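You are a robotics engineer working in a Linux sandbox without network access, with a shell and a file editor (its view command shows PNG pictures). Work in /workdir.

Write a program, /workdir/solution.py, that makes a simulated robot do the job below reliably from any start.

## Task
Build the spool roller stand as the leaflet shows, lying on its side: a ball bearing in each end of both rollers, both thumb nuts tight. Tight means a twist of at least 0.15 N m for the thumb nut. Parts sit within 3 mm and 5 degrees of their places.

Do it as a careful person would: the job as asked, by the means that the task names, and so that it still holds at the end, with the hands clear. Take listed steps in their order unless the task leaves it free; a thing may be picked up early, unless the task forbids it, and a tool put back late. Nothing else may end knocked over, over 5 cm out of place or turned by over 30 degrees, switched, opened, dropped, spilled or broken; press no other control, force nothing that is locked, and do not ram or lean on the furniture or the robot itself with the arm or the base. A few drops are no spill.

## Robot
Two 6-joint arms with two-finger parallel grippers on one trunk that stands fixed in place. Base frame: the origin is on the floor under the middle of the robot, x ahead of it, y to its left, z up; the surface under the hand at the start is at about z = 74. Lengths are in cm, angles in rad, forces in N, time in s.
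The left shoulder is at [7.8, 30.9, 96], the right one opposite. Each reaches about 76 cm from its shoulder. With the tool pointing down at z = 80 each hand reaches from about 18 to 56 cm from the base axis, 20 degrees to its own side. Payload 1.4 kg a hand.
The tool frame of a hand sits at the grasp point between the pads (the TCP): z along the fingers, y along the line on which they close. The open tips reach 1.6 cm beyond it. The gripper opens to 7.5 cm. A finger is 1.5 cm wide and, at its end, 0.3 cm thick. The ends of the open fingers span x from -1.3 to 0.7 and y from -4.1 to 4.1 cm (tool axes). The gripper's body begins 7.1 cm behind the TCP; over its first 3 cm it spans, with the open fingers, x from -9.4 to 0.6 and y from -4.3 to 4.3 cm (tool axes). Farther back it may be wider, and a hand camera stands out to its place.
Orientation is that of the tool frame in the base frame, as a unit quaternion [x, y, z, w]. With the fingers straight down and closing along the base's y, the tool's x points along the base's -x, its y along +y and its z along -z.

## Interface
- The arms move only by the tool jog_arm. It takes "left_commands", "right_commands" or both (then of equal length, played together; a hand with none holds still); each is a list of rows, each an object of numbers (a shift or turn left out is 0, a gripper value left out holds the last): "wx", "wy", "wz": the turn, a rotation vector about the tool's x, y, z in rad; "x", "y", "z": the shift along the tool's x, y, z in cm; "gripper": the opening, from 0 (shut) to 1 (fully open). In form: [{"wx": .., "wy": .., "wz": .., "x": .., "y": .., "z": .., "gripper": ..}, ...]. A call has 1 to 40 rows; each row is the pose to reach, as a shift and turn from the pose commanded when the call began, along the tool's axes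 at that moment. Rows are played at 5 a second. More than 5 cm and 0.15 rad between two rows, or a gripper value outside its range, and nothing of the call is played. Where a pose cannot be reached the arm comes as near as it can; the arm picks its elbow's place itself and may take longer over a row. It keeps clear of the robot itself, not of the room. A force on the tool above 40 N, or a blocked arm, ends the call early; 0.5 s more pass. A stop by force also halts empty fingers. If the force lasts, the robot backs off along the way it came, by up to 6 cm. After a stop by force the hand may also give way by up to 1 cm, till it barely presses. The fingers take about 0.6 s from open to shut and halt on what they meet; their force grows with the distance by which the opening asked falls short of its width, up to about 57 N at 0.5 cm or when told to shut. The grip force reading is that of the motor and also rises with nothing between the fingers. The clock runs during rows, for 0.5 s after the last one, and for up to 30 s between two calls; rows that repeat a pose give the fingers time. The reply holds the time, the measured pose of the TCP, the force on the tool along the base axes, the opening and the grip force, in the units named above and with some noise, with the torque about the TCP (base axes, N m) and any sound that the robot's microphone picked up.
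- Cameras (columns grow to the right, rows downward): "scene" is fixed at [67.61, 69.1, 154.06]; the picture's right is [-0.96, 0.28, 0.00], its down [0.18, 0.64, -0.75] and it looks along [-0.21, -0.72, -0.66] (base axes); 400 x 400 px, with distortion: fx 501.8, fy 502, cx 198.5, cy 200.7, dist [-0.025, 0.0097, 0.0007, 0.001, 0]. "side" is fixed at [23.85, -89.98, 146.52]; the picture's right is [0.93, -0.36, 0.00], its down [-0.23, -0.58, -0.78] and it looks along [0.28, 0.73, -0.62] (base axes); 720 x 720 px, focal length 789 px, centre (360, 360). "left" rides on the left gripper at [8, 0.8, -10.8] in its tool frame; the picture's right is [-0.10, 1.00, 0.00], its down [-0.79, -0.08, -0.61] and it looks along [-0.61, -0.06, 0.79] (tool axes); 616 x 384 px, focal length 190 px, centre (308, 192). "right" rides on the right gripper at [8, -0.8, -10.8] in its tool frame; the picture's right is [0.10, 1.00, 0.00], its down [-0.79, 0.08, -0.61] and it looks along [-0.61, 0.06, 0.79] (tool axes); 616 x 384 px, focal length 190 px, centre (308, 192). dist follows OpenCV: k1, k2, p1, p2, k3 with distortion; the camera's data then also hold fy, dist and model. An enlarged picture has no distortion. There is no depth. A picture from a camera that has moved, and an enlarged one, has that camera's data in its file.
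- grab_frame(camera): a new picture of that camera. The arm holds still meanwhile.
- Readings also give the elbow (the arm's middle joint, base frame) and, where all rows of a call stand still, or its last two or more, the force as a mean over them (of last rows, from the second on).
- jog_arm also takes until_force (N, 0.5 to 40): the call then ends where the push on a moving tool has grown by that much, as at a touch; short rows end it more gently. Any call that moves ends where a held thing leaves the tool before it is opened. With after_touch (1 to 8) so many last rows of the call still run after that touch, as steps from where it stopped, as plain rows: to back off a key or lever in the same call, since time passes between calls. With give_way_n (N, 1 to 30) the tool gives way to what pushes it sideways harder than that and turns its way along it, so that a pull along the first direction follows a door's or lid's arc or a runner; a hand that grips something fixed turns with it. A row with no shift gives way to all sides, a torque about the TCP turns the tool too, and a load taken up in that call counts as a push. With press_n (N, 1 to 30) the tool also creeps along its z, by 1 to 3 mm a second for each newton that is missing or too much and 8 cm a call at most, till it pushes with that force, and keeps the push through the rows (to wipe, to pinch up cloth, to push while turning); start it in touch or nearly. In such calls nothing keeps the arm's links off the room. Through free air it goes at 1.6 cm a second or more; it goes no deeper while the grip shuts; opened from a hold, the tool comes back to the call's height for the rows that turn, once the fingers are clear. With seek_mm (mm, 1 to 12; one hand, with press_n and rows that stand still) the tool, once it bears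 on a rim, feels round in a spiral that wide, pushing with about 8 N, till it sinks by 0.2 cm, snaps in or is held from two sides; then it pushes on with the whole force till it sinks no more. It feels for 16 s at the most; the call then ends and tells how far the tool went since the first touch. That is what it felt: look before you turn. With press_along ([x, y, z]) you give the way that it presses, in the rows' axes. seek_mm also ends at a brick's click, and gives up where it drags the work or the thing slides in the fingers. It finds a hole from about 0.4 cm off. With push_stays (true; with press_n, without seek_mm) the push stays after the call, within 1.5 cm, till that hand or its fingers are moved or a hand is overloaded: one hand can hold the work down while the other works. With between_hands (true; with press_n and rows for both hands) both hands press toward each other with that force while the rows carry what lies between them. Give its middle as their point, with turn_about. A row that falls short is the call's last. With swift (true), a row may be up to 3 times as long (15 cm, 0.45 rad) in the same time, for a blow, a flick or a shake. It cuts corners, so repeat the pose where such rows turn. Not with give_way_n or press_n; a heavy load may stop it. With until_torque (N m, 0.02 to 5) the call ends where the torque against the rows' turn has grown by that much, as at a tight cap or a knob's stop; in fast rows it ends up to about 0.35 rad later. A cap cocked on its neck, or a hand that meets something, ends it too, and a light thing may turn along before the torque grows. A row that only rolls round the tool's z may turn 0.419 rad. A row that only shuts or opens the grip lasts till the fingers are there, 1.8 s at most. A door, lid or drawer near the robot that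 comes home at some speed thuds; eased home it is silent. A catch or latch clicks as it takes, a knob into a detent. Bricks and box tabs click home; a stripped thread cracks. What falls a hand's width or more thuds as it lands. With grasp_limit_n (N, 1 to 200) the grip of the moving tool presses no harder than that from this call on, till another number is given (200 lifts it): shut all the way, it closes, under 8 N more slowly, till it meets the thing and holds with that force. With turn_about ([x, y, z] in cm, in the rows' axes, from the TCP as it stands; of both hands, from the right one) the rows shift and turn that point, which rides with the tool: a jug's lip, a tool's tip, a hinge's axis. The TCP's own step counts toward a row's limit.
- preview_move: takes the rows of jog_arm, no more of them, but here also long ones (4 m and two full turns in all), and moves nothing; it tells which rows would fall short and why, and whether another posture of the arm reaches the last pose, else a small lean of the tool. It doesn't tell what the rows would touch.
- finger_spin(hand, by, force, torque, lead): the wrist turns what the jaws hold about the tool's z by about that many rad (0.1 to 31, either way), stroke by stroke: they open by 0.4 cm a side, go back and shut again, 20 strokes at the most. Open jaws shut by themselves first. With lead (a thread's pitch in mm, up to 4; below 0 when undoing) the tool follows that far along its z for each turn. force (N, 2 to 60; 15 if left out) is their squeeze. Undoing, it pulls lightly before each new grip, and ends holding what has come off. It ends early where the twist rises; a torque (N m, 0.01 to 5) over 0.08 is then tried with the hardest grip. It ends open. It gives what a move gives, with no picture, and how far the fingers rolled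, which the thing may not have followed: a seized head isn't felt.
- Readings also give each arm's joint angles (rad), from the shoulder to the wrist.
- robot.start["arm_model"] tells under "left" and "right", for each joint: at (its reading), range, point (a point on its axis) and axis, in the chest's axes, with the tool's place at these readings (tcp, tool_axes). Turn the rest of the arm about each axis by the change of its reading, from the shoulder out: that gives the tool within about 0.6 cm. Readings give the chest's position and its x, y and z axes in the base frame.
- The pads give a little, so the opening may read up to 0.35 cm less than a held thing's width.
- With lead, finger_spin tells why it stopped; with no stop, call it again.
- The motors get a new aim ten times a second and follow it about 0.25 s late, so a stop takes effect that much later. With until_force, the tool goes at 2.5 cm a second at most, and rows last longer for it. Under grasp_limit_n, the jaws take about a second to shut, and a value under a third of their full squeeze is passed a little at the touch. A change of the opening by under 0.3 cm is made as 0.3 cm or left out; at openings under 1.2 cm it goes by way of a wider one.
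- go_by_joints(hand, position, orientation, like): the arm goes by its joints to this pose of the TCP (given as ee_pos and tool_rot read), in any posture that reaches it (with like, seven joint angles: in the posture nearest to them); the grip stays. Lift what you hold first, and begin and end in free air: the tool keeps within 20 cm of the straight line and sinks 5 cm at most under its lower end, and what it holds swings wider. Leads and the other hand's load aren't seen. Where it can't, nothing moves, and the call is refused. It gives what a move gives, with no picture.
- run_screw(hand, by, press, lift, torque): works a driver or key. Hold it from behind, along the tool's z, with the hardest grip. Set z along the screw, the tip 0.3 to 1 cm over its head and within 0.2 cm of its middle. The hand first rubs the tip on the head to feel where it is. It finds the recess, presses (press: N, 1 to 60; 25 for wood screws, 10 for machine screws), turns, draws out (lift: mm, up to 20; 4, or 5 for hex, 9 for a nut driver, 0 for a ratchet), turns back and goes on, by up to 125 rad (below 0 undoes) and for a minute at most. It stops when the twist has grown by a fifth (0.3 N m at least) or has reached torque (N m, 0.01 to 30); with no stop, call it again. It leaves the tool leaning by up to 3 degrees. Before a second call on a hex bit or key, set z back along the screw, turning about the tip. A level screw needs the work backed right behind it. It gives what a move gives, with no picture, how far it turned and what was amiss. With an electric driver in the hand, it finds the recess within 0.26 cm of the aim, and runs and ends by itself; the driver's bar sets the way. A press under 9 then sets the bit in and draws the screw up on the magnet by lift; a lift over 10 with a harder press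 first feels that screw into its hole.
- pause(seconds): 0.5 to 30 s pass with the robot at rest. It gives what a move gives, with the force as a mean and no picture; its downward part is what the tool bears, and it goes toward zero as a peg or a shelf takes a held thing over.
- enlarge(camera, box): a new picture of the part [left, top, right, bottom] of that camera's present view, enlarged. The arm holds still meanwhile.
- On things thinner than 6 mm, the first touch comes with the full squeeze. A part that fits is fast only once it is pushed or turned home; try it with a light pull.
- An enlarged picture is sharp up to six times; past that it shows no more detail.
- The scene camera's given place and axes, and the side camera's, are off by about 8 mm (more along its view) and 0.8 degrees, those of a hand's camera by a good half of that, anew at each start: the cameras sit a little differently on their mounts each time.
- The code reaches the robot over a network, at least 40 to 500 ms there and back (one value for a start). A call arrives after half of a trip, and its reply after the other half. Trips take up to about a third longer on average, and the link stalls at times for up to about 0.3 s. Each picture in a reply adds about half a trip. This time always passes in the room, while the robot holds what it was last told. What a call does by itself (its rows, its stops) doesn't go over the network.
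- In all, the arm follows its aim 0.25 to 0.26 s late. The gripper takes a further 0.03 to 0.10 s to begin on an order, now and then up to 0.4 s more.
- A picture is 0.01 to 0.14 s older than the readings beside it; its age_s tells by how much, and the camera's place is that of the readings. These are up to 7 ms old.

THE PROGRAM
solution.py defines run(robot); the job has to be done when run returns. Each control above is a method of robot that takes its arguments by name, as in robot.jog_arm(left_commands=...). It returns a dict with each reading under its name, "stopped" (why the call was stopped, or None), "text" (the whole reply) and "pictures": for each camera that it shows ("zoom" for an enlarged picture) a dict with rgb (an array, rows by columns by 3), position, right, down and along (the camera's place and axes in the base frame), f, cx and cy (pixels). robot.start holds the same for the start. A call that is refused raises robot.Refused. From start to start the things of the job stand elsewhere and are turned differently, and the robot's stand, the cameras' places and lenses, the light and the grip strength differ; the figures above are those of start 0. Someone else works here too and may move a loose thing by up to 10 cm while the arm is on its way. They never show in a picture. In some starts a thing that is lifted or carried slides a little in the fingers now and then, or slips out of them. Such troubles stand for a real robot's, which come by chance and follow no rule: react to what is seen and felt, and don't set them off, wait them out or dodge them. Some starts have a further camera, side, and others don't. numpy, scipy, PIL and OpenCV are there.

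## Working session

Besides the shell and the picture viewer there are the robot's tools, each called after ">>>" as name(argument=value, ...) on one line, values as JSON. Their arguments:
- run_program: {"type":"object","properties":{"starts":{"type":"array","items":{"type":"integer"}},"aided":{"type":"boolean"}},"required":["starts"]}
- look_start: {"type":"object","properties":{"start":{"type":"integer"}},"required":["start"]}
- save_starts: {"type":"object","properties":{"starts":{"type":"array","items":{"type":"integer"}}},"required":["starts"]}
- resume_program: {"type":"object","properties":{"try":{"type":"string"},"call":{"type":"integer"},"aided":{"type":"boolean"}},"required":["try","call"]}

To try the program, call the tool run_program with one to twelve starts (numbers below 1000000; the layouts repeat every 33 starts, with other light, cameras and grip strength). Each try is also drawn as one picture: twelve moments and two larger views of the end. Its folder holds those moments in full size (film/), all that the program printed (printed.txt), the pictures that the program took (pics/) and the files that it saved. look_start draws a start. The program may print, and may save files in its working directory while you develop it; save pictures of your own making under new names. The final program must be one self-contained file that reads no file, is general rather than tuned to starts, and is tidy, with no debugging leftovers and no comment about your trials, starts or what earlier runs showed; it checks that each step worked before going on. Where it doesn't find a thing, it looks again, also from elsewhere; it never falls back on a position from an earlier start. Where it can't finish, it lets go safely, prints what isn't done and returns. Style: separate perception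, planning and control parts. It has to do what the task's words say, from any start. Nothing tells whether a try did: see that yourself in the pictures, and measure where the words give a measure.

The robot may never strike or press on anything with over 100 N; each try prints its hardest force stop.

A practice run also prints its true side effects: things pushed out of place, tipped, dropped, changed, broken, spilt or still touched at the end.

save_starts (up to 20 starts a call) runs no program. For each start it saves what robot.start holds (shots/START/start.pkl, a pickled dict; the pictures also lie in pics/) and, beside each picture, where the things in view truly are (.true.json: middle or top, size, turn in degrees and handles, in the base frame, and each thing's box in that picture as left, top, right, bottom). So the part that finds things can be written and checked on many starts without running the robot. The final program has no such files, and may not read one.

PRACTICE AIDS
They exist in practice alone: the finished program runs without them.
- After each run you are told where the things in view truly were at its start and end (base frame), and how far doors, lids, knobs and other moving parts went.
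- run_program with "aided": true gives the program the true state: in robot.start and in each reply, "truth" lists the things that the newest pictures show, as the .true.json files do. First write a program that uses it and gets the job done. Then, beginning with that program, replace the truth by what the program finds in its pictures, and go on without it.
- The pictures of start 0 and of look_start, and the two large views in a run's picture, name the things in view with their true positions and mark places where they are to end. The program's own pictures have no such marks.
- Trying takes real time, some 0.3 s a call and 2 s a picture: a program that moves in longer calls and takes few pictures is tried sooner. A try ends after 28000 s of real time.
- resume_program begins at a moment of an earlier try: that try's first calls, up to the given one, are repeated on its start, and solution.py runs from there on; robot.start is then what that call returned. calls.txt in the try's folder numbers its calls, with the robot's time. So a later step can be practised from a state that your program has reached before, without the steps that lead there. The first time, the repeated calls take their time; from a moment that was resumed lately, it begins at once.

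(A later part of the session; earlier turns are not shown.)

```bash
cd /workdir && cat src/f_plan.py
```

```text
# ======================================================================================
# Planning: ways to hold each part
# ======================================================================================

FULL_OPENING = 7.5
POINTING_DOWN = np.diag([-1.0, 1.0, -1.0])
JOINT_MARGIN = 0.04
NO_PLAN = np.inf, None, None


class Trouble(Exception):
    """A step did not work out."""


class Missing(Trouble):
    """A part does not show where it should be."""


class Slipped(Trouble):
    """A part does not show in the fingers as it was taken."""


def tool_rotation(course, tilt=0.0, roll=0.0):
    """Fingers down and the camera behind them, then tilted forward along the course and rolled sideways."""
    return rot_z(course) @ rot([0, -tilt, 0]) @ POINTING_DOWN @ rot([roll, 0, 0])


def course_of(tool):
    return float(np.arctan2(-tool[0, 1], tool[1, 1]))


def tilt_of(tool):
    return float(np.arctan2(-tool[2, 0], -tool[2, 2]))


@dataclass
class Hold:
    """The tool's pose in a part's axes, the part's width between the pads, and the opening to come with."""
    tool: np.ndarray
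    width: float
    opening: float
    cost: float
    swing: np.ndarray = field(default_factory=pose)       # the step that the tool makes on the part as the fingers close
    part: np.ndarray = field(default_factory=pose)        # for a fallen part, its own axes as it is taken

    @property
    def askew(self):
        return norm(rot_vector(self.swing[:3, :3])) > DEG


def pinch(point, course, tilt, width, spare, roll=0.0, cost=0.0):
    """A hold whose fingertips come down to the level of this point, on both sides of it."""
    rotation = tool_rotation(course, tilt, roll)
    contact = np.array([0.05 + 0.5 * tilt, 0, 1.6])
    place = np.asarray(point) + UP * (0.55 - abs(contact[0])) * abs(np.sin(tilt)) - rotation @ contact
    return Hold(pose(place, rotation), width, min(width + spare, FULL_OPENING), cost)


def tilted(point, course, width, spare, best, most=45, step=5):
    """Holds at all tilts; those near the best one, in degrees, cost least."""
    return [pinch(point, course, tilt * DEG, width, spare, cost=((tilt - best) / 22) ** 2 + (tilt < 0))
            for tilt in (-25, -15, -7, *range(0, most + 1, step))]


def side_plate_holds():
    """Holds at the middle and the ends. To reach a far plate the fingers come askew, and turn it as they close."""
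    holds = [replace(hold, cost=hold.cost + 1) for hold in tilted((0, 0, 0.12), 0, Plate.width, 1.8, 10)]
    for along, tilt, askew in itertools.product((0, -5.8, 5.8), range(0, 41, 10), range(-4, 5)):
        if tilt >= 30 or not askew:
            point, cost = (along, 0, -0.25), ((tilt - 10) / 22) ** 2 + abs(along) / 2 + 1.5 * abs(askew)
            hold = pinch(point, 6 * askew * DEG, tilt * DEG, Plate.width, 1.8 + abs(askew) / 4, -2 * askew * DEG, cost)
            holds.append(replace(hold, swing=inv(hold.tool) @ pinch(point, 0, tilt * DEG, 0, 0).tool))
    return holds


def righting_holds(points, width, rolls=(0,), least=-35):
    """Holds on a fallen part, most of them so steep that the tool can swing through a right angle."""
    return [pinch(point, course, tilt * DEG, width, 1.8, roll * DEG, 0.5 * (tilt < 0) + rank)
            for rank, point in enumerate(points) for course in (0, np.pi) for roll in rolls
            for tilt in (-35, -30, -25, 0, 20, 25, 30, 35, 40, 45) if tilt >= least]


HOLDS = {
    SIDE_PLATE: side_plate_holds(),
    BRACE: tilted((0, 0, 6.4), np.pi / 2, Brace.width, 1.8, 15),
    ROLLER: tilted((0, 0, 6.5), 0, 2 * Roller.flange_radius, 1.8, 15),
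    BEARING: tilted((0, 0, 0.12), 0, 2 * Bearing.radius, 1.6, 10, 40),
    NUT: tilted((0, 0, 0.25), 0, 2 * Nut.radius, 1.6, 0, 40, 10),
    LYING_BRACE: righting_holds([(2.2, 0, 0.12)], Brace.width),
    LYING_ROLLER: righting_holds([(3.55, 0, 1.1)], 2 * Roller.flange_radius, (0, -20, 20)),
    EDGEWISE_BRACE: righting_holds([(2.6, 0, 1.9), (1.0, 0, 1.9)], Brace.thickness),
    EDGEWISE_BEARING: righting_holds([(0, 0, 0.5)], 2 * Bearing.radius, least=0),
    EDGEWISE_NUT: righting_holds([(0.2, 0, 0.75)], 2 * Nut.radius),
    FLIPPED_NUT: righting_holds([(0, 0, 0.12)], 2 * Nut.radius),
}
TAMPING_HOLDS = tilted((0, 0, Bearing.height + 0.5), 0, 2 * AxlePlate.radius, 0.6, 10, 30)


def stand_holds(stand):
    """The stand is held by an axle, or by the side plate once a nut keeps that on."""
    if stand.has(NUT):
        return tilted((0, 0, SidePlate.seat - 0.25), 0, Plate.width, 1.8, 10, 30)
    height = 9.45 if stand.has(SIDE_PLATE) else 8.7 if stand.has(BRACE) else 7.0
    return [hold for course in np.arange(0, 360, 15) * DEG
            for hold in tilted((Plate.pitch, 0, height), course, 2 * AxlePlate.radius, 2.6, 10)]


def nut_tool(place, course, tilt):
    """The tool's pose for turning the nut whose underside is at this place."""
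    return pinch(place + 0.5 * UP, course, tilt, 0, 0).tool


def steadying_holds(end):
    """Holds on one end of the side plate that lean away from the other end, in the stand's axes."""
    return [pinch((end * 6.3, 0, 8.3), np.pi * (end > 0), tilt * DEG, Plate.width, 1.8, cost=((tilt - 50) / 22) ** 2)
            for tilt in (30, 40, 50, 60)]


@dataclass
class Sweep:
    """How a hand turns a nut: the tool's tilt, and the courses at which a stroke begins and ends."""
    hand: str
    tilt: float
    first: float
    last: float

    @property
    def span(self):
        return self.first - self.last


def equivalents(shape, where):
    """All poses in which the part would look the same."""
    step = shape.symmetry or 15 * DEG
    return np.array([where @ pose(rotation=rot_z(turn)) for turn in np.arange(0, 2 * np.pi - 1e-6, step)])


# ======================================================================================
# Planning: reach, clearance and paths
# ======================================================================================

class Planner:
    """Chooses holds, places and paths from what is believed."""
    TRAVEL_LEVEL = BENCH + 12.5       # no part on the bench reaches up to here
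    RUN_IN = 0.9
    BACK_OFF = np.array([0.011, 0, 0, 0, 0.03, 0.04])

    def __init__(self, belief, bench):
        self.belief, self.bench = belief, bench
        self.tried = []               # the hands and poses with which the present part has not been got hold of

    def obstacles(self, without=()):
        """Points on the known parts, and points on whatever else covers the bench."""
        parts = [apply(t.pose, t.shape.skin()) for t in self.belief.things if t not in without]
        return np.vstack(parts + [np.zeros((0, 3))]), self.bench.clutter()

    @staticmethod
    def clearance(tool, opening, obstacles):
        """The gaps that the fingers leave, and that the rest of the hand leaves."""
        parts, clutter = (apply(inv(tool), p[np.linalg.norm(p - tool[:3, 3], axis=1) < 34]) for p in obstacles)
        fingers = gripper_solids(opening)[:-1]
        near = parts[np.linalg.norm(parts, axis=1) < 14]
        finger_gap = min(solid.distance(near).min(initial=9.0) for solid in fingers)
        if min(apply(tool, solid.skin)[:, 2].min() for solid in fingers) < BENCH:
            finger_gap = 0.0
        everything = np.vstack([parts, clutter])
        hand_gap = min(min(solid.distance(everything).min(initial=9.0), apply(tool, solid.skin)[:, 2].min() - BENCH)
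                       for solid in (GRIPPER_BODY, HAND_CAMERA, WRIST))
        return finger_gap, hand_gap

    def reach_costs(self, hand, tools, rises):
        """What each of these tool poses costs in posture, when the tool has to be that much higher too."""
        costs = 0.0
        for rise in rises:
            joints, room = self.belief.joints_for(hand, pose(UP * rise) @ tools)
            gap = self.body_gap(self.belief.chains[hand].forward(joints))
            elbow = 8 * np.clip(0.9 - joints[..., 2], 0, None) + 2 * np.clip(joints[..., 2] - 2.5, 0, None)
            awkward = 4 * np.clip(0.2 - room, 0, None) + 0.15 * joints[..., 5] ** 2 + elbow + np.clip(2.5 - gap, 0, None)
            costs = np.maximum(costs, np.where((room > JOINT_MARGIN) & (gap > 1.2), awkward, np.inf))
        return costs + 15 * tools[..., 2, 1] ** 2 + self.repeat_costs(hand, tools)

    @staticmethod
    def body_gap(tools):
        """How far a hand in each of these poses is from the robot's body."""
        balls = HAND_BALLS @ np.swapaxes(tools[..., :3, :3], -1, -2) + tools[..., None, :3, 3]
        return (ROBOT_BODY.distance(balls) - HAND_RADII).min(-1)

    def repeat_costs(self, hand, tools):
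        """A pose like one that has failed is dear, and one like two that have failed is ruled out."""
        count = sum((np.linalg.norm(tools[..., :3, 3] - tried[:3, 3], axis=-1) < 2)
                    & (np.sum(tools[..., :3, :3] * tried[:3, :3], axis=(-1, -2)) > 1 + 2 * np.cos(35 * DEG))
                    for each, tried in self.tried if each == hand)
        return np.where(count < 2, 3.0 * count, np.inf)

    def best_of(self, tools, costs, opening, obstacles):
        """The cheapest of these tool poses once clearance is counted in, as its cost and index."""
        best = np.inf, 0
        for index in np.argsort(costs):
            if costs[index] >= best[0]:
                break
            finger_gap, hand_gap = self.clearance(tools[index], opening, obstacles)
            if finger_gap > 0.05 and hand_gap > 0.3:
                tight = 2 * max(0.8 - finger_gap, 0) + max(2 - hand_gap, 0) + self.stub_cost(tools[index], opening)
                best = min(best, (costs[index] + tight, index))
        return best

    def stub_cost(self, tool, opening):
        """The cost of fingertips that come down to the bench where it is not bare."""
        tips = apply(tool, [(x, side * (opening / 2 + 0.2), 1.6) for x in (-0.7, 0.6) for side in (-1, 1)])
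        room = self.bench.room[self.bench.index(tips[tips[:, 2] < BENCH + 0.8])]
        return 3 * np.clip(0.9 - room.min(initial=9.0), 0, 2.5)

    def best_pose(self, hand, shape, where, tool, opening, rises, obstacles):
        """The best of the poses that look like where, for a part that is held so; gives its cost too."""
        choices = equivalents(shape, where)
        tools = choices @ tool
        cost, index = self.best_of(tools, self.reach_costs(hand, tools, rises), opening, obstacles)
        return cost, choices[index]

    def transfer(self, thing, goal, rises, holds=None, hands=HANDS, way=None):
        """The cost, the hand and the hold, in the thing's axes, that take it to the goal best.

        At the goal it is upright, unless way is the shape that it has when fallen.
        """
        shape, way = thing.shape, way or thing.shape.part
        obstacles = self.obstacles([thing])
        holds = HOLDS[shape] if holds is None else holds
        starts, ends = equivalents(shape, thing.pose), equivalents(way, goal) @ way.inner @ inv(shape.inner)
        picks = starts @ np.array([hold.tool for hold in holds])[:, None]
        places = ends @ np.array([hold.tool @ hold.swing for hold in holds])[:, None]
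        best = NO_PLAN
        for hand in hands:
            pick_costs, place_costs = self.reach_costs(hand, picks, (0, 3.5)), self.reach_costs(hand, places, rises)
            bounds = pick_costs.min(1) + place_costs.min(1) + [hold.cost for hold in holds]
            for k in np.argsort(bounds):
                if bounds[k] >= best[0]:
                    break
                hold = holds[k]
                pick_cost, index = self.best_of(picks[k], pick_costs[k], hold.opening, obstacles)
                place_cost, _ = self.best_of(places[k], place_costs[k], hold.width + 0.7, obstacles)
                if pick_cost + place_cost + hold.cost < best[0]:
                    turn = inv(thing.pose) @ starts[index]
                    part = turn @ shape.inner if isinstance(shape, Fallen) else hold.part
                    best = pick_cost + place_cost + hold.cost, hand, replace(hold, tool=turn @ hold.tool, part=part)
        return best

    def rooms(self, shape, spots, without=None):
        """How much bare bench a part would have around it in each of these poses."""
        bare = self.bench.bare & (self.bench.inland > 1.5)
        for thing in self.belief.things:
            if thing is not without:
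                bare &= ~self.bench.beneath(thing, 1.5 if thing.shape.height > 5 else 0.5)
        outline = np.einsum("sij,nj->sni", spots[:, :3, :3], shape.skin()[::4]) + spots[:, None, :3, 3]
        return self.bench.distances(bare)[self.bench.index(outline)].min(1)

    def spot_costs(self, spots):
        """How ill these poses suit the stand: far from a hand, askew, short of room, or in the way of low parts."""
        room = self.rooms(PLATE, spots, self.belief.stand)
        axles = spots[:, None, :2, 3] + spots[:, None, :2, 0] * [[-Plate.pitch], [Plate.pitch]]
        far = np.max([np.linalg.norm(axles - chain.shoulder[:2], axis=-1).max(1) for chain in self.belief.chains.values()], 0)
        askew = np.arcsin(np.clip(np.abs(spots[:, 0, 0]), 0, 1))
        costs = (np.clip(far - 47, 0, None) / 8) ** 2 + (askew / (28 * DEG)) ** 3 + (np.clip(5 - room, 0, None) / 3) ** 2
        costs += (np.clip(np.abs(spots[:, 0, 3] - 40) - 2, 0, None) / 7) ** 2
        for thing in self.belief.things:
            if thing.shape.height < 5:
                local = np.einsum("sji,snj->sni", spots[:, :3, :3], apply(thing.pose, thing.shape.skin()[::7]) - spots[:, None, :3, 3])
                gaps = np.linalg.norm(np.clip(np.abs(local[..., :2]) - [Plate.length / 2, Plate.width / 2], 0, None), axis=-1)
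                costs += (np.clip(5.5 - gaps.mean(1), 0, None) / 1.2) ** 2
        return np.where(room > 0.9, costs, np.inf)

    def work_spots(self):
        """Better poses for the stand than its present one, the best first."""
        stand = self.belief.stand
        grid = itertools.product(np.arange(33, 56), np.arange(-18, 19), np.arange(60, 121, 7.5) * DEG)
        spots = np.array([pose((x, y, BENCH), rot_z(turn)) for x, y, turn in grid])
        costs = self.spot_costs(spots)
        present = self.spot_costs(stand.pose[None])[0] if stand else np.inf
        return self.spread_out(spots, np.where(costs + 0.8 < present, costs, np.inf), 2.5)

    def free_spots(self, shape, near):
        """Poses in which a part has room on the bench, the nearest first."""
        turns = np.arange(0, max(shape.symmetry, DEG), np.pi / 6)
        places = [(x, y, BENCH) for x, y in itertools.product(np.arange(28, 56), np.arange(-46, 47))]
        spots = np.array([pose(place, rot_z(turn)) for place in places for turn in turns]).reshape(len(places), -1, 4, 4)
        room = self.rooms(shape, spots.reshape(-1, 4, 4)).reshape(len(places), -1).min(1)
        costs = np.linalg.norm(spots[:, 0, :2, 3] - near[:2], axis=1) + 6 * np.clip(6 - room, 0, None)
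        chosen = self.spread_out(spots[:, 0], np.where(room > 1.0, costs, np.inf), 5.0)
        return [spot @ pose(rotation=rot_z(turn)) for spot in chosen for turn in turns]

    @staticmethod
    def spread_out(spots, costs, apart, count=8):
        chosen = []
        for index in np.argsort(costs):
            if np.isinf(costs[index]) or len(chosen) == count:
                break
            if all(norm(spots[index, :3, 3] - other[:3, 3]) > apart for other in chosen):
                chosen.append(spots[index])
        return chosen

    def nearer_hand(self, point):
        return min(HANDS, key=lambda hand: norm(point[:2] - self.belief.chains[hand].shoulder[:2]))

    def vantage(self, hand, point, swerve=0.0):
        """A pose from which the hand's camera sees this point clear of the fingers."""
        course = self.belief.chains[hand].bearing(point) + swerve
        for tilt in np.arange(0, 36, 5) * DEG:
            rotation = tool_rotation(course, tilt)
            camera = rotation @ Belief.CAMERA_AT
            ahead = (BENCH + 18 + camera[2] - point[2]) * np.tan(tilt + 20 * DEG)
            place = np.r_[point[:2] - camera[:2] - ahead * radial(course)[:2], BENCH + 18]
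            tool = pose(np.maximum(place, [28.5, -np.inf, 0]), rotation)
            if self.belief.joints_for(hand, tool)[1] > JOINT_MARGIN:
                break
        return tool

    @staticmethod
    def gap_between(tools, openings):
        """The room that two hands leave between them."""
        solids = [[s.moved(tool) for s in gripper_solids(opening) + [HAND_CAMERA, WRIST]]
                  for tool, opening in zip(tools, openings)]
        skins = [np.vstack([solid.skin for solid in hand]) for hand in solids]
        return min(solid.distance(skin).min() for hand, skin in zip(solids, skins[::-1]) for solid in hand)

    def sweep(self, hand, place, tilts, partner):
        """The cost of the best stroke for a nut at this place, and that stroke; partner is the other tool's pose."""
        obstacles = self.obstacles()
        step, most = 10 * DEG, 16
        courses = self.belief.chains[hand].bearing(place) + step * np.arange(-12, 13)
        best = np.inf, None
        for tilt in tilts:
            tools = np.array([nut_tool(place, course, tilt) for course in courses])
            costs = self.reach_costs(hand, tools, (-0.7, 2.5))
            for k in np.flatnonzero(np.isfinite(costs)):
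                gap = min(self.clearance(tools[k], 2 * Nut.radius + 1.2, obstacles)[1],
                          self.gap_between((tools[k], partner), (4.0, Plate.width)) - 1.2)
                costs[k] += max(2 - gap, 0) if gap > 0.3 else np.inf
            for count in range(3, most + 1):
                means = np.convolve(costs, np.ones(count + 1) / (count + 1), "valid")
                cost = means.min() + 2 * (most / count - 1) + tilt ** 2
                if cost < best[0]:
                    best = cost, Sweep(hand, tilt, courses[means.argmin() + count], courses[means.argmin()])
        return best

    def teamwork(self, stand, end):
        """How one hand steadies the stand while the other turns the nut at this end: cost, hold and sweep."""
        place = apply(stand, (end * Plate.pitch, 0, Nut.seat))
        hand = "left" if place[1] > stand[1, 3] else "right"
        best = NO_PLAN
        for hold in steadying_holds(-end):
            tools = stand @ hold.tool[None]
            cost, _ = self.best_of(tools, self.reach_costs(OTHER[hand], tools, (0, 3)), hold.opening, self.obstacles())
            if cost + hold.cost < best[0]:
                extra, sweep = self.sweep(hand, place, np.arange(10, 41, 10) * DEG, tools[0])
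                best = min(best, (cost + hold.cost + extra, hold, sweep), key=lambda plan: plan[0])
        return best

    def arc(self, hand, start, centre, angle, step, sink=0.0):
        """Joints that turn the tool clockwise about the vertical through a point while it sinks."""
        shares = np.linspace(0, 1, int(abs(angle) / step) + 2)[1:]
        turns = np.array([pose(centre - UP * sink * share, rot_z(-angle * share)) for share in shares])
        return self.eased(hand, turns @ pose(-centre) @ start)

    def way_back(self, hand, target, centre):
        """Joints that pause for the fingers to open, lift them off a nut, and wind the tool back and down on the target."""
        here, gate = self.belief.tool(hand), shifted(target, UP * (self.RUN_IN + 0.7))
        clear = shifted(here, UP * max(gate[2, 3] - here[2, 3], 0.1))
        angle = wrap(course_of(target) - course_of(here) - np.pi / 2) + np.pi / 2
        above = pose(centre, rot_z(-angle)) @ pose(-centre) @ gate
        return np.vstack([self.eased(hand, np.array([here] * 4)), self.line(hand, clear, 0.7), self.line(hand, above, 1.0, clear),
                          self.arc(hand, above, centre, -angle, 0.14),
                          self.run_in(hand, self.eased(hand, target[None])[0], self.BACK_OFF)])

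    def eased(self, hand, targets):
        """Joints for these poses, each tilted outward and drawn inward as far as it takes to reach it."""
        chain = self.belief.chains[hand]
        joints, room = self.belief.joints_for(hand, targets)
        for tilt in np.arange(2, 60, 2) * DEG:
            short = np.flatnonzero(room < JOINT_MARGIN / 2)
            if not len(short):
                return joints
            outward = radial(chain.bearing(targets[short, :3, 3]))
            turns = Rotation.from_rotvec(np.cross(outward, UP) * tilt).as_matrix()
            places = targets[short, :3, 3] - outward * max(tilt - 20 * DEG, 0) * 20
            joints[short], room[short] = self.belief.joints_for(hand, poses(places, turns @ targets[short, :3, :3]))
        raise Trouble(f"the {hand} hand cannot reach {targets[-1, :3, 3].round(1)}")

    def line(self, hand, target, step, start=None):
        """Joints along a straight line, in steps of about that many cm."""
        start = self.belief.tool(hand) if start is None else start
        change = difference(start, target)
        count = int(np.ceil(max(norm(change[:3]) / step, norm(change[3:]) / min(0.08 * step, 0.11), 1e-3)))
        return self.eased(hand, np.array([stepped(start, change * k / count) for k in range(1, count + 1)]))

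    def lifted(self, hand, tool):
        """The same pose, raised till the hand and its load pass over everything."""
        points = [FINGERS[1][0].skin, HAND_CAMERA.skin]
        load = self.belief.loads[hand]
        if load:
            points.append(apply(load.pose, load.shape.skin()))
        return shifted(tool, UP * max(0.0, self.TRAVEL_LEVEL - apply(tool, np.vstack(points))[:, 2].min()))

    def route(self, hand, target):
        """Joints that raise the hand, and joints that swing it across and bring it straight down on the target."""
        start = self.belief.tool(hand)
        rise = self.line(hand, self.lifted(hand, start), 1.8)
        gate = shifted(target, UP * self.RUN_IN)
        above = self.lifted(hand, gate)
        descent = np.vstack([self.eased(hand, above[None]), self.line(hand, gate, 1.8, above)])
        shares = np.linspace(0, 1, 200)[:, None]
        joints = rise[-1] + (descent[0] - rise[-1]) * shares
        tools = self.belief.tool(hand, joints)
        spans = np.array([difference(a, b) for a, b in itertools.pairwise(tools)])
        length = np.maximum(np.linalg.norm(spans[:, :3], axis=1) / 3.2, np.linalg.norm(spans[:, 3:], axis=1) / 0.11)
        count = int(np.ceil(1.25 * length.sum())) + 1
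        phases = np.linspace(0, 1, count + 1)[1:]
        picked = np.searchsorted(np.cumsum(length), (phases - 0.25 * np.sin(2 * np.pi * phases) / (2 * np.pi)) * length.sum())
        swing = self.eased(hand, np.array([self.lifted(hand, tool) for tool in tools[np.minimum(picked, 199)]]))
        return rise, np.vstack([swing, descent, self.run_in(hand, self.eased(hand, target[None])[0], self.BACK_OFF)])

    def run_in(self, hand, goal, back_off):
        """The last stretch to a goal, on which each joint moves the same way every time and so takes up its play."""
        gate = self.eased(hand, shifted(self.belief.tool(hand, goal), UP * self.RUN_IN)[None])[0]
        drops, sides = np.array([[1, 1, 1, 0.8, 0.55, 0.3, 0.1, 0], [1, 1, 1, 0.6, 0.25, 0, 0, 0]])[..., None]
        return goal + (gate - goal) * drops - back_off * sides

    def correction(self, hand, target, point):
        """A hop that brings a point on the tool to where the target has it, sparing the sticky wrist if it can."""
        joints = self.belief.joints[hand]
        change = self.eased(hand, target[None])[0] - joints
        if np.abs(change[4:]).max() > 0.009:
            return self.run_in(hand, joints + change, self.BACK_OFF)
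        tool, motion = self.belief.chains[hand].motion(joints)
        effect = np.diag([1, 1, 1, 3, 3, 3]) @ carried(tool[:3, :3] @ point, np.eye(3)) @ motion
        change[:4] += np.linalg.lstsq(effect[:, :4], effect[:, 4:] @ change[4:], rcond=None)[0]
        change[4:] = 0
        return self.run_in(hand, joints + change, self.BACK_OFF * [1, 0, 0, 0, 0, 0])
```

```bash
cd /workdir && cat src/g_arm.py src/h_cell.py src/i_scout.py
```

```text
# ======================================================================================
# Control: one arm and its gripper
# ======================================================================================

KEEP = np.nan                     # as an opening: the fingers stay as they are


class Arm:
    """Plays paths of joint angles, leading each joint by what its friction held it back at the last arrival."""
    ROW_KEYS = ("x", "y", "z", "wx", "wy", "wz")
    ROWS_PER_CALL = 40
    USUAL_LAG = np.array([0.001, 0.003, 0.006, -0.011, 0.006, 0.01])

    def __init__(self, robot, hand, belief):
        self.robot, self.hand, self.belief = robot, hand, belief
        self.chain = belief.chains[hand]
        self.command = tool_reading(robot.start, hand)
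        self.lead = self.lag = self.USUAL_LAG
        self.reply = robot.start
        self.squeezing = False
        self.partner = None

    @property
    def joints(self):
        return self.belief.joints[self.hand]

    @property
    def width(self):
        return self.belief.openings[self.hand]

    @property
    def support(self):
        """The force with which something holds the tool up."""
        return float(self.reply[self.hand + "_force"][2])

    @property
    def twist(self):
        """The torque on the tool about the vertical."""
        return float(self.reply[self.hand + "_moment"][2])

    def take_reply(self, reply):
        self.reply = reply
        rough = np.array(reply[self.hand + "_joint angles"])[self.chain.used]
        self.belief.arm_moved(self.hand, self.chain.inverse(tool_reading(reply, self.hand), rough)[0])
        self.belief.openings[self.hand] = float(reply[self.hand + "_width"])

    def check_load(self):
        load = self.belief.loads[self.hand]
        if load and self.width < max(load.width - 0.5, load.width / 2):
            self.belief.loads[self.hand] = None
            self.belief.lose(load.shape, self.belief.tool(self.hand) @ load.pose)
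            raise Trouble(f"the {load.shape.name} has left the fingers")

    def send(self, commands, openings=KEEP):
        """Plays commanded poses, each with its opening of the fingers; tells whether all of them were played.

        A stop makes the measured pose the commanded one, for both arms.
        """
        steps = self.in_small_steps(commands, np.broadcast_to(openings, len(commands)))
        for first in range(0, len(steps), self.ROWS_PER_CALL):
            chunk = steps[first:first + self.ROWS_PER_CALL]
            rows = [self.row(*step) for step in chunk]
            self.take_reply(self.robot.jog_arm(**{self.hand + "_commands": rows}))
            cut_short = self.reply["stopped"] or "out of reach" in self.reply["text"]
            self.command = tool_reading(self.reply, self.hand) if cut_short else chunk[-1][0]
            if self.reply["stopped"]:
                self.partner.take_reply(self.reply)
                self.partner.command = tool_reading(self.reply, self.partner.hand)
            self.check_load()
            if cut_short:
                return False
        return True

    def row(self, command, opening):
        row = dict(zip(self.ROW_KEYS, map(float, difference(self.command, command))))
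        if not np.isnan(opening):
            row["gripper"] = float(np.clip(opening / FULL_OPENING, 0, 1))
            self.squeezing = opening == 0
        return row

    def in_small_steps(self, commands, openings):
        steps = []
        for (before, after), opening in zip(itertools.pairwise([self.command, *commands]), openings):
            change = difference(before, after)
            count = int(max(norm(change[:3]) / 4.6, norm(change[3:]) / 0.145)) + 1
            steps += [(blend(before, after, k / count), opening) for k in range(1, count + 1)]
        return steps

    def follow(self, path, lead, openings=()):
        """Plays joint angles; the fingers take the openings row by row, and keep the last one."""
        aims = np.clip(np.vstack([path, path[-1]]) + lead, self.chain.low + 0.002, self.chain.high - 0.002)
        return self.send(self.chain.forward(aims), np.r_[openings, np.full(len(aims), KEEP)][:len(aims)])

    def arrive(self, path, openings=(), gain=1.0, aloft=False):
        """Follows a path that ends in free air, and learns how far the joints stay behind.

        Aloft, where nothing can hold the arm up, a large lag means that the command is not what it was taken to be.
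        """
        if not self.follow(path, self.lead, openings):
            return False
        lag = self.lead + path[-1] - self.joints
        if lag[3] > 0.035 and self.joints[3] > self.chain.high[3] - 0.2:
            self.chain.high[3] = self.joints[3]
            return False
        if aloft and np.abs(lag - self.USUAL_LAG).max() > 0.035:
            self.lead = self.lag = self.USUAL_LAG
            self.command = self.chain.forward(self.joints + self.lag)
            return False
        if np.abs(lag).max() > 0.05:
            return False
        self.lag, self.lead = lag, self.lead + (lag - self.lead) * [gain, gain, gain, gain, 1, 1]
        return True

    def grip(self, *openings):
        """Moves the fingers alone, through these openings."""
        return self.send([self.command] * len(openings), openings)


# ======================================================================================
# Control: both hands together
# ======================================================================================

class Cell:
    """Both hands with their eyes, and the small moves that every step is made of."""

    def __init__(self, robot):
        self.belief = Belief(robot.start)
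        self.bench = BenchMap()
        self.planner = Planner(self.belief, self.bench)
        self.arms = {hand: Arm(robot, hand, self.belief) for hand in HANDS}
        self.eyes = {hand: Eye(robot, hand, self.belief) for hand in HANDS}
        for hand, arm in self.arms.items():
            arm.partner = self.arms[OTHER[hand]]

    def tool(self, hand):
        return self.belief.tool(hand)

    def travel(self, hand, target, opening=KEEP):
        """Goes to a pose over all the parts; the fingers take the opening once they are clear."""
        aloft = self.planner.lifted(hand, target)[2, 3] < target[2, 3] + 0.1
        for _ in range(3):
            rise, rest = self.planner.route(hand, target)
            if self.arms[hand].arrive(np.vstack([rise, rest]), [KEEP] * (len(rise) + 1) + [opening], aloft=aloft):
                return
        raise Trouble(f"the {hand} arm did not get to its place")

    def nudge(self, hand, target, point=FINGERTIPS, gain=1.0):
        if not self.arms[hand].arrive(self.planner.correction(hand, target, point), gain=gain):
            raise Trouble(f"the {hand} arm was held up")

    def slide(self, hand, target, step=1.0, start=None):
        arm = self.arms[hand]
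        return arm.follow(self.planner.line(hand, target, step, start), arm.lag)

    def rise(self, hand, height, step=0.5):
        self.slide(hand, shifted(self.tool(hand), UP * height), step)

    def shut(self, hand, width):
        """Closes the fingers; tells whether they have met something that wide."""
        self.arms[hand].grip(*[width + 0.2] * 2, *[0] * 4)
        return self.grips(hand, width)

    def grips(self, hand, width):
        return -0.45 < self.arms[hand].width - width < 0.25

    def let_go(self, hand):
        arm = self.arms[hand]
        self.belief.loads[hand] = None
        arm.grip(*[arm.width + 0.5] * 4, *[arm.width + 1.2] * 2)
        self.belief.arm_pushed(hand)

    def withdraw(self, hand):
        """Frees the fingers of anything but a load, and raises the hand above the parts."""
        if self.arms[hand].squeezing and not self.belief.loads[hand]:
            self.let_go(hand)
        self.slide(hand, self.planner.lifted(hand, self.tool(hand)), 1.0)

    def park(self, hand):
        """Takes the hand out of the other one's way; a load stays well over the bench."""
        side = SIDES[hand]
        place = pose((25, side * 46, 97), tool_rotation(side * 30 * DEG, 10 * DEG))
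        if self.belief.loads[hand]:
            tilt = np.clip(tilt_of(self.tool(hand)), 0, 40 * DEG)
            place = self.planner.lifted(hand, pose((42, side * 38, BENCH), tool_rotation(0, tilt)))
        if norm(self.tool(hand)[:3, 3] - place[:3, 3]) > 4:
            self.travel(hand, place)

    def look_from(self, hand, view):
        """A wide picture from this pose of the tool."""
        self.park(OTHER[hand])
        view = self.planner.lifted(hand, view)
        if norm(difference(self.tool(hand), view)) > 1.5:
            self.travel(hand, view)
        return self.eyes[hand].snap()

    def finds(self, hand, thing, pictures=None):
        """Looks at a thing, and once more if it does not show at first."""
        if self.eyes[hand].locate(thing, pictures):
            return True
        self.belief.arm_pushed(hand)
        self.belief.loosen(thing, 0.5, 0.08)
        return self.eyes[hand].locate(thing)

    def locate(self, hand, thing, shift, turn, pictures=None):
        """Looks at a thing that may have moved by about so much; a loose part that has gone is forgotten."""
        self.belief.loosen(thing, shift, turn)
        if not self.finds(hand, thing, pictures):
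            self.forget(thing)
            raise Missing(f"the {thing.shape.name} is not where it was")

    def forget(self, thing):
        if thing is not self.belief.stand:
            self.belief.remove(thing)
            self.belief.lose(thing.shape, thing.pose)

    def review(self, hand, picture, near):
        """Forgets the loose parts around a place that are no longer there; tells whether all still are."""
        around = [thing for thing in self.belief.things if thing is not self.belief.stand
                  and norm(thing.place[:2] - near[:2]) < 20 and self.eyes[hand].share_in_view(thing) > 0.8]
        gone = [thing for thing in around if not self.finds(hand, thing, [picture])]
        for thing in gone:
            self.forget(thing)
        return not gone

    def come_down(self, hand, target, opening=KEEP):
        """Travels to a pose over the bench, after a look whether anything around there has been moved."""
        self.travel(hand, self.planner.lifted(hand, target), opening)
        if not self.review(hand, self.eyes[hand].snap(), target[:3, 3]):
            raise Missing("a part is not where it was")
        self.travel(hand, target)

    def reach_for(self, hand, thing, hold, rise):
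        """Brings the open fingers down around a thing, looking at it on the way."""
        self.come_down(hand, shifted(thing.pose @ hold.tool, UP * rise), hold.opening)
        self.locate(hand, thing, 0.2, 0.02)
        self.nudge(hand, shifted(thing.pose @ hold.tool, UP * (rise - 0.9)))
        self.rise(hand, (thing.pose @ hold.tool)[2, 3] - self.tool(hand)[2, 3])
        self.locate(hand, thing, 0.05, 0.01)


class Plunge:
    """Moves a hand along the vertical through its present pose, which has the given level."""

    def __init__(self, cell, hand, level):
        self.cell, self.hand, self.level = cell, hand, level
        self.zero = shifted(cell.tool(hand), -UP * level)

    def to(self, level, step):
        if level != self.level:
            self.cell.slide(self.hand, shifted(self.zero, UP * level), step, shifted(self.zero, UP * self.level))
            self.level = level


# ======================================================================================
# The job: finding the parts
# ======================================================================================

class Scout:
    """Looks over the bench for parts."""
    VIEWS = (((40, 16, 93), 45, 0), ((46, 40, 93), 55, 5), ((47, 24, 93), -20, 10),      # place, course and tilt
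             ((40, 8, 93), -70, 0), ((29, 16, 93), 0, 0))                                # of the left hand

    def __init__(self, cell):
        self.cell, self.belief, self.planner = cell, cell.belief, cell.planner
        self.votes = collections.Counter()         # how much oftener each thing has been seen than missed
        self.surveyed = False

    def views(self, hand):
        side = SIDES[hand]
        return [pose((x, side * y, z), tool_rotation(side * course * DEG, tilt * DEG))
                for (x, y, z), course, tilt in self.VIEWS]

    def calibrate(self, hand):
        self.cell.park(OTHER[hand])
        for view in self.views(hand):
            self.cell.travel(hand, view)
            if self.cell.eyes[hand].calibrate():
                return
        raise Trouble(f"the {hand} camera does not show the fingers clearly")

    def survey(self):
        """Finds the parts and the bare bench; seeing the parts from many sides also tells the arms' errors."""
        shots = []
        for hand, eye in self.cell.eyes.items():
            self.calibrate(hand)
            for view in self.views(hand):
                picture = self.cell.look_from(hand, view)
                shots.append((eye, picture, self.belief.joints[hand]))
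                self.recount(eye, picture)
                for kind in (PLATE, BRACE, ROLLER, NUT, BEARING):
                    self.votes.update(self.discover(eye, picture, kind, kind.rests[0], 0.6 if kind is PLATE else 0.02))
        self.sort_out()
        pictures = [eye.aim(picture, self.belief.tool(eye.hand, joints)) for eye, picture, joints in shots]
        self.cell.bench.draw(pictures, self.belief.things)
        self.surveyed = True

    def recount(self, eye, picture):
        for thing in sorted(self.belief.things, key=lambda thing: thing.shape.depth_error):
            if norm(thing.place - picture.pose[:3, 3]) < 55 and eye.share_in_view(thing) > 0.8:
                self.votes[thing] += 1 if eye.locate(thing, [picture]) or eye.locate(thing) else -1
                if not self.votes[thing]:
                    self.belief.remove(thing)

    def taken(self, kind, where, but=None):
        """Whether a known part of this kind is at this place."""
        pieces = [piece for thing in self.belief.things if thing is not but for piece in thing.shape.pieces(thing.pose)]
        middles = [apply(other, UP * shape.height / 2) for shape, other in pieces if kind_of(shape) is kind.part]
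        return any(norm(middle[:2] - where[:2, 3]) < min(2 * LOOKS[kind].spread, 5.0) for middle in middles)

    def discover(self, eye, picture, kind, rest, rise):
        """Takes those sightings into the belief, one by one, that a close-up bears out."""
        for where in sightings(eye.aim(picture), colour_masks(picture), kind, rest):
            if self.taken(kind, where):
                continue
            thing = self.belief.add(kind, where, 1.0, 0.15 if LOOKS[kind].long else 2.0, rise)
            if eye.share_in_view(thing) > 0.8 and eye.examine(thing, [picture]).good(kind.evidence - 0.05, 10):
                close_up = eye.snap(apply(where, kind.skin()), 2.0)
                fit = eye.examine(thing, [close_up])
                sure = fit.good(kind.evidence + 0.1) and not (kind is NUT and shows_boss(close_up, fit))
                if sure and not self.taken(kind, fit.pose, thing) and self.belief.correct(eye.hand, thing, fit):
                    yield thing
                    continue
            self.belief.remove(thing)

    def sort_out(self):
        """Tells the plates apart by their height, and keeps the parts that have been seen most often."""
        for plate in self.belief.all(PLATE):
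            plate.shape = AXLE_PLATE if plate.place[2] < BENCH + PLATE.rests[0] else SIDE_PLATE
        for shape, count in NEEDED.items():
            for thing in sorted(self.belief.all(shape), key=lambda thing: -self.votes[thing])[count:]:
                self.belief.remove(thing)
        for plate in self.belief.all(AXLE_PLATE) + self.belief.all(SIDE_PLATE):
            self.settle(plate)

    def settle(self, thing):
        """Puts a thing whose height was open on what it usually rests on, if it is about that high."""
        rest = min(thing.shape.rests, key=lambda rest: abs(BENCH + rest - thing.place[2]))
        if thing.shape is AXLE_PLATE or thing.place[2] < BENCH or abs(BENCH + rest - thing.place[2]) < 0.45:
            self.belief.rest_at(thing, rest)
        if thing.shape is AXLE_PLATE:
            thing.shape = Stand()

    def around(self, point):
        """Wide pictures of a place from three sides, each with the eye that took it."""
        hand = self.planner.nearer_hand(point)
        for swerve in (0, 50, -50):
            yield self.cell.eyes[hand], self.cell.look_from(hand, self.planner.vantage(hand, point, swerve * DEG))

    def tour(self, point):
        """Wide pictures of a place, and then of all the bench."""
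        yield from self.around(point)
        first = self.planner.nearer_hand(point)
        for hand in (first, OTHER[first]):
            for view in self.views(hand):
                yield self.cell.eyes[hand], self.cell.look_from(hand, view)

    def restock(self):
        for shape in NEEDED:
            if self.belief.lacking(shape) > 0:
                self.search(shape)

    def search(self, shape):
        """Looks for a part, upright or fallen, beginning where it was seen last."""
        near = np.r_[self.belief.last_seen[shape][:2], BENCH]
        odd, seen_through = [], []
        for count, (eye, picture) in enumerate(self.tour(near), 1):
            self.cell.review(eye.hand, picture, near)
            if self.spot(eye, picture, shape):
                return
            odd += [point for point in patches(eye.aim(picture), shape, eye.blockers()) if self.cell.bench.holds(point)]
            if count in (3, 3 + 2 * len(self.VIEWS)):
                for point in sorted(odd, key=lambda point: norm(point - near)):
                    if len(seen_through) < count and all(norm(point - other) > 3 for other in seen_through):
                        seen_through.append(point)
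                        if self.make_out(shape, point):
                            return
        raise Trouble(f"a {shape.name} is nowhere to be seen")

    def spot(self, eye, picture, shape):
        """Takes in the parts of this shape that stand or lie level in a wide picture; tells whether all are known now."""
        for way in (way for way in LOOKS if way.part is kind_of(shape)):
            for thing in self.discover(eye, picture, way, np.mean((shape if way is PLATE else way).rests), 0.6):
                if way is PLATE:
                    low = thing.place[2] < BENCH + PLATE.rests[0]
                    thing.shape = AXLE_PLATE if low and not self.belief.stand else SIDE_PLATE
                self.settle(thing)
                if self.belief.lacking(shape) <= 0:
                    return True
        return False

    def make_out(self, shape, point):
        """Takes in a part that lies or leans in any way at this point, if close-ups from several sides agree on it."""
        shots = []
        for eye, _ in self.around(point):
            shots.append((eye.snap(point[None], 1.5 * shape.extent + 0.5), eye.blockers()))
        found = likeliest_way(shape, shots, point)
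        if found and not self.taken(kind_of(shape), found[1]):
            way, where = found
            level = lean(where) < 8 * DEG
            thing = self.belief.add(way, upright(where) if level else where, 0.3, 0.05, 0.3, 0.002 if level else 0.05)
            self.cell.finds(eye.hand, thing)
            if level:
                self.settle(thing)
        return self.belief.lacking(shape) <= 0

    def find_stand(self):
        """Makes sure where the stand is, and looks for it if it has gone."""
        stand = self.belief.stand
        for eye, picture in self.tour(stand.place + 6 * UP):
            before = stand.pose
            self.belief.loosen(stand, 0.3, 0.03)
            if eye.share_in_view(stand) > 0.25 and eye.locate(stand):
                return
            for where in stand_sightings(eye.aim(picture), stand.shape):
                if not self.taken(PLATE, where, stand) and self.is_stand(eye, where, heading(before)):
                    return
            self.belief.put(stand, before, 1.0, 0.1)
        raise Trouble("the stand is nowhere to be seen")

    def is_stand(self, eye, where, last_heading):
        """Tries the stand both ways round at a sighting; in doubt it has been turned the shorter way."""
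        stand = self.belief.stand
        picture = eye.snap(apply(where, stand.shape.skin()), 2.5)
        trials = []
        for guess in equivalents(stand.shape, where):
            self.belief.put(stand, guess, 1.0, 0.15)
            fit = eye.examine(stand, [picture])
            if fit.good(0.7):
                trials.append((fit.matched.mean() + 0.01 * np.cos(heading(guess) - last_heading), fit.pose))
        if trials:
            self.belief.put(stand, max(trials, key=lambda trial: trial[0])[1], 0.4, 0.03, 0.3)
            self.belief.rest_at(stand, 0.0)
        return bool(trials) and eye.locate(stand, [picture])
```

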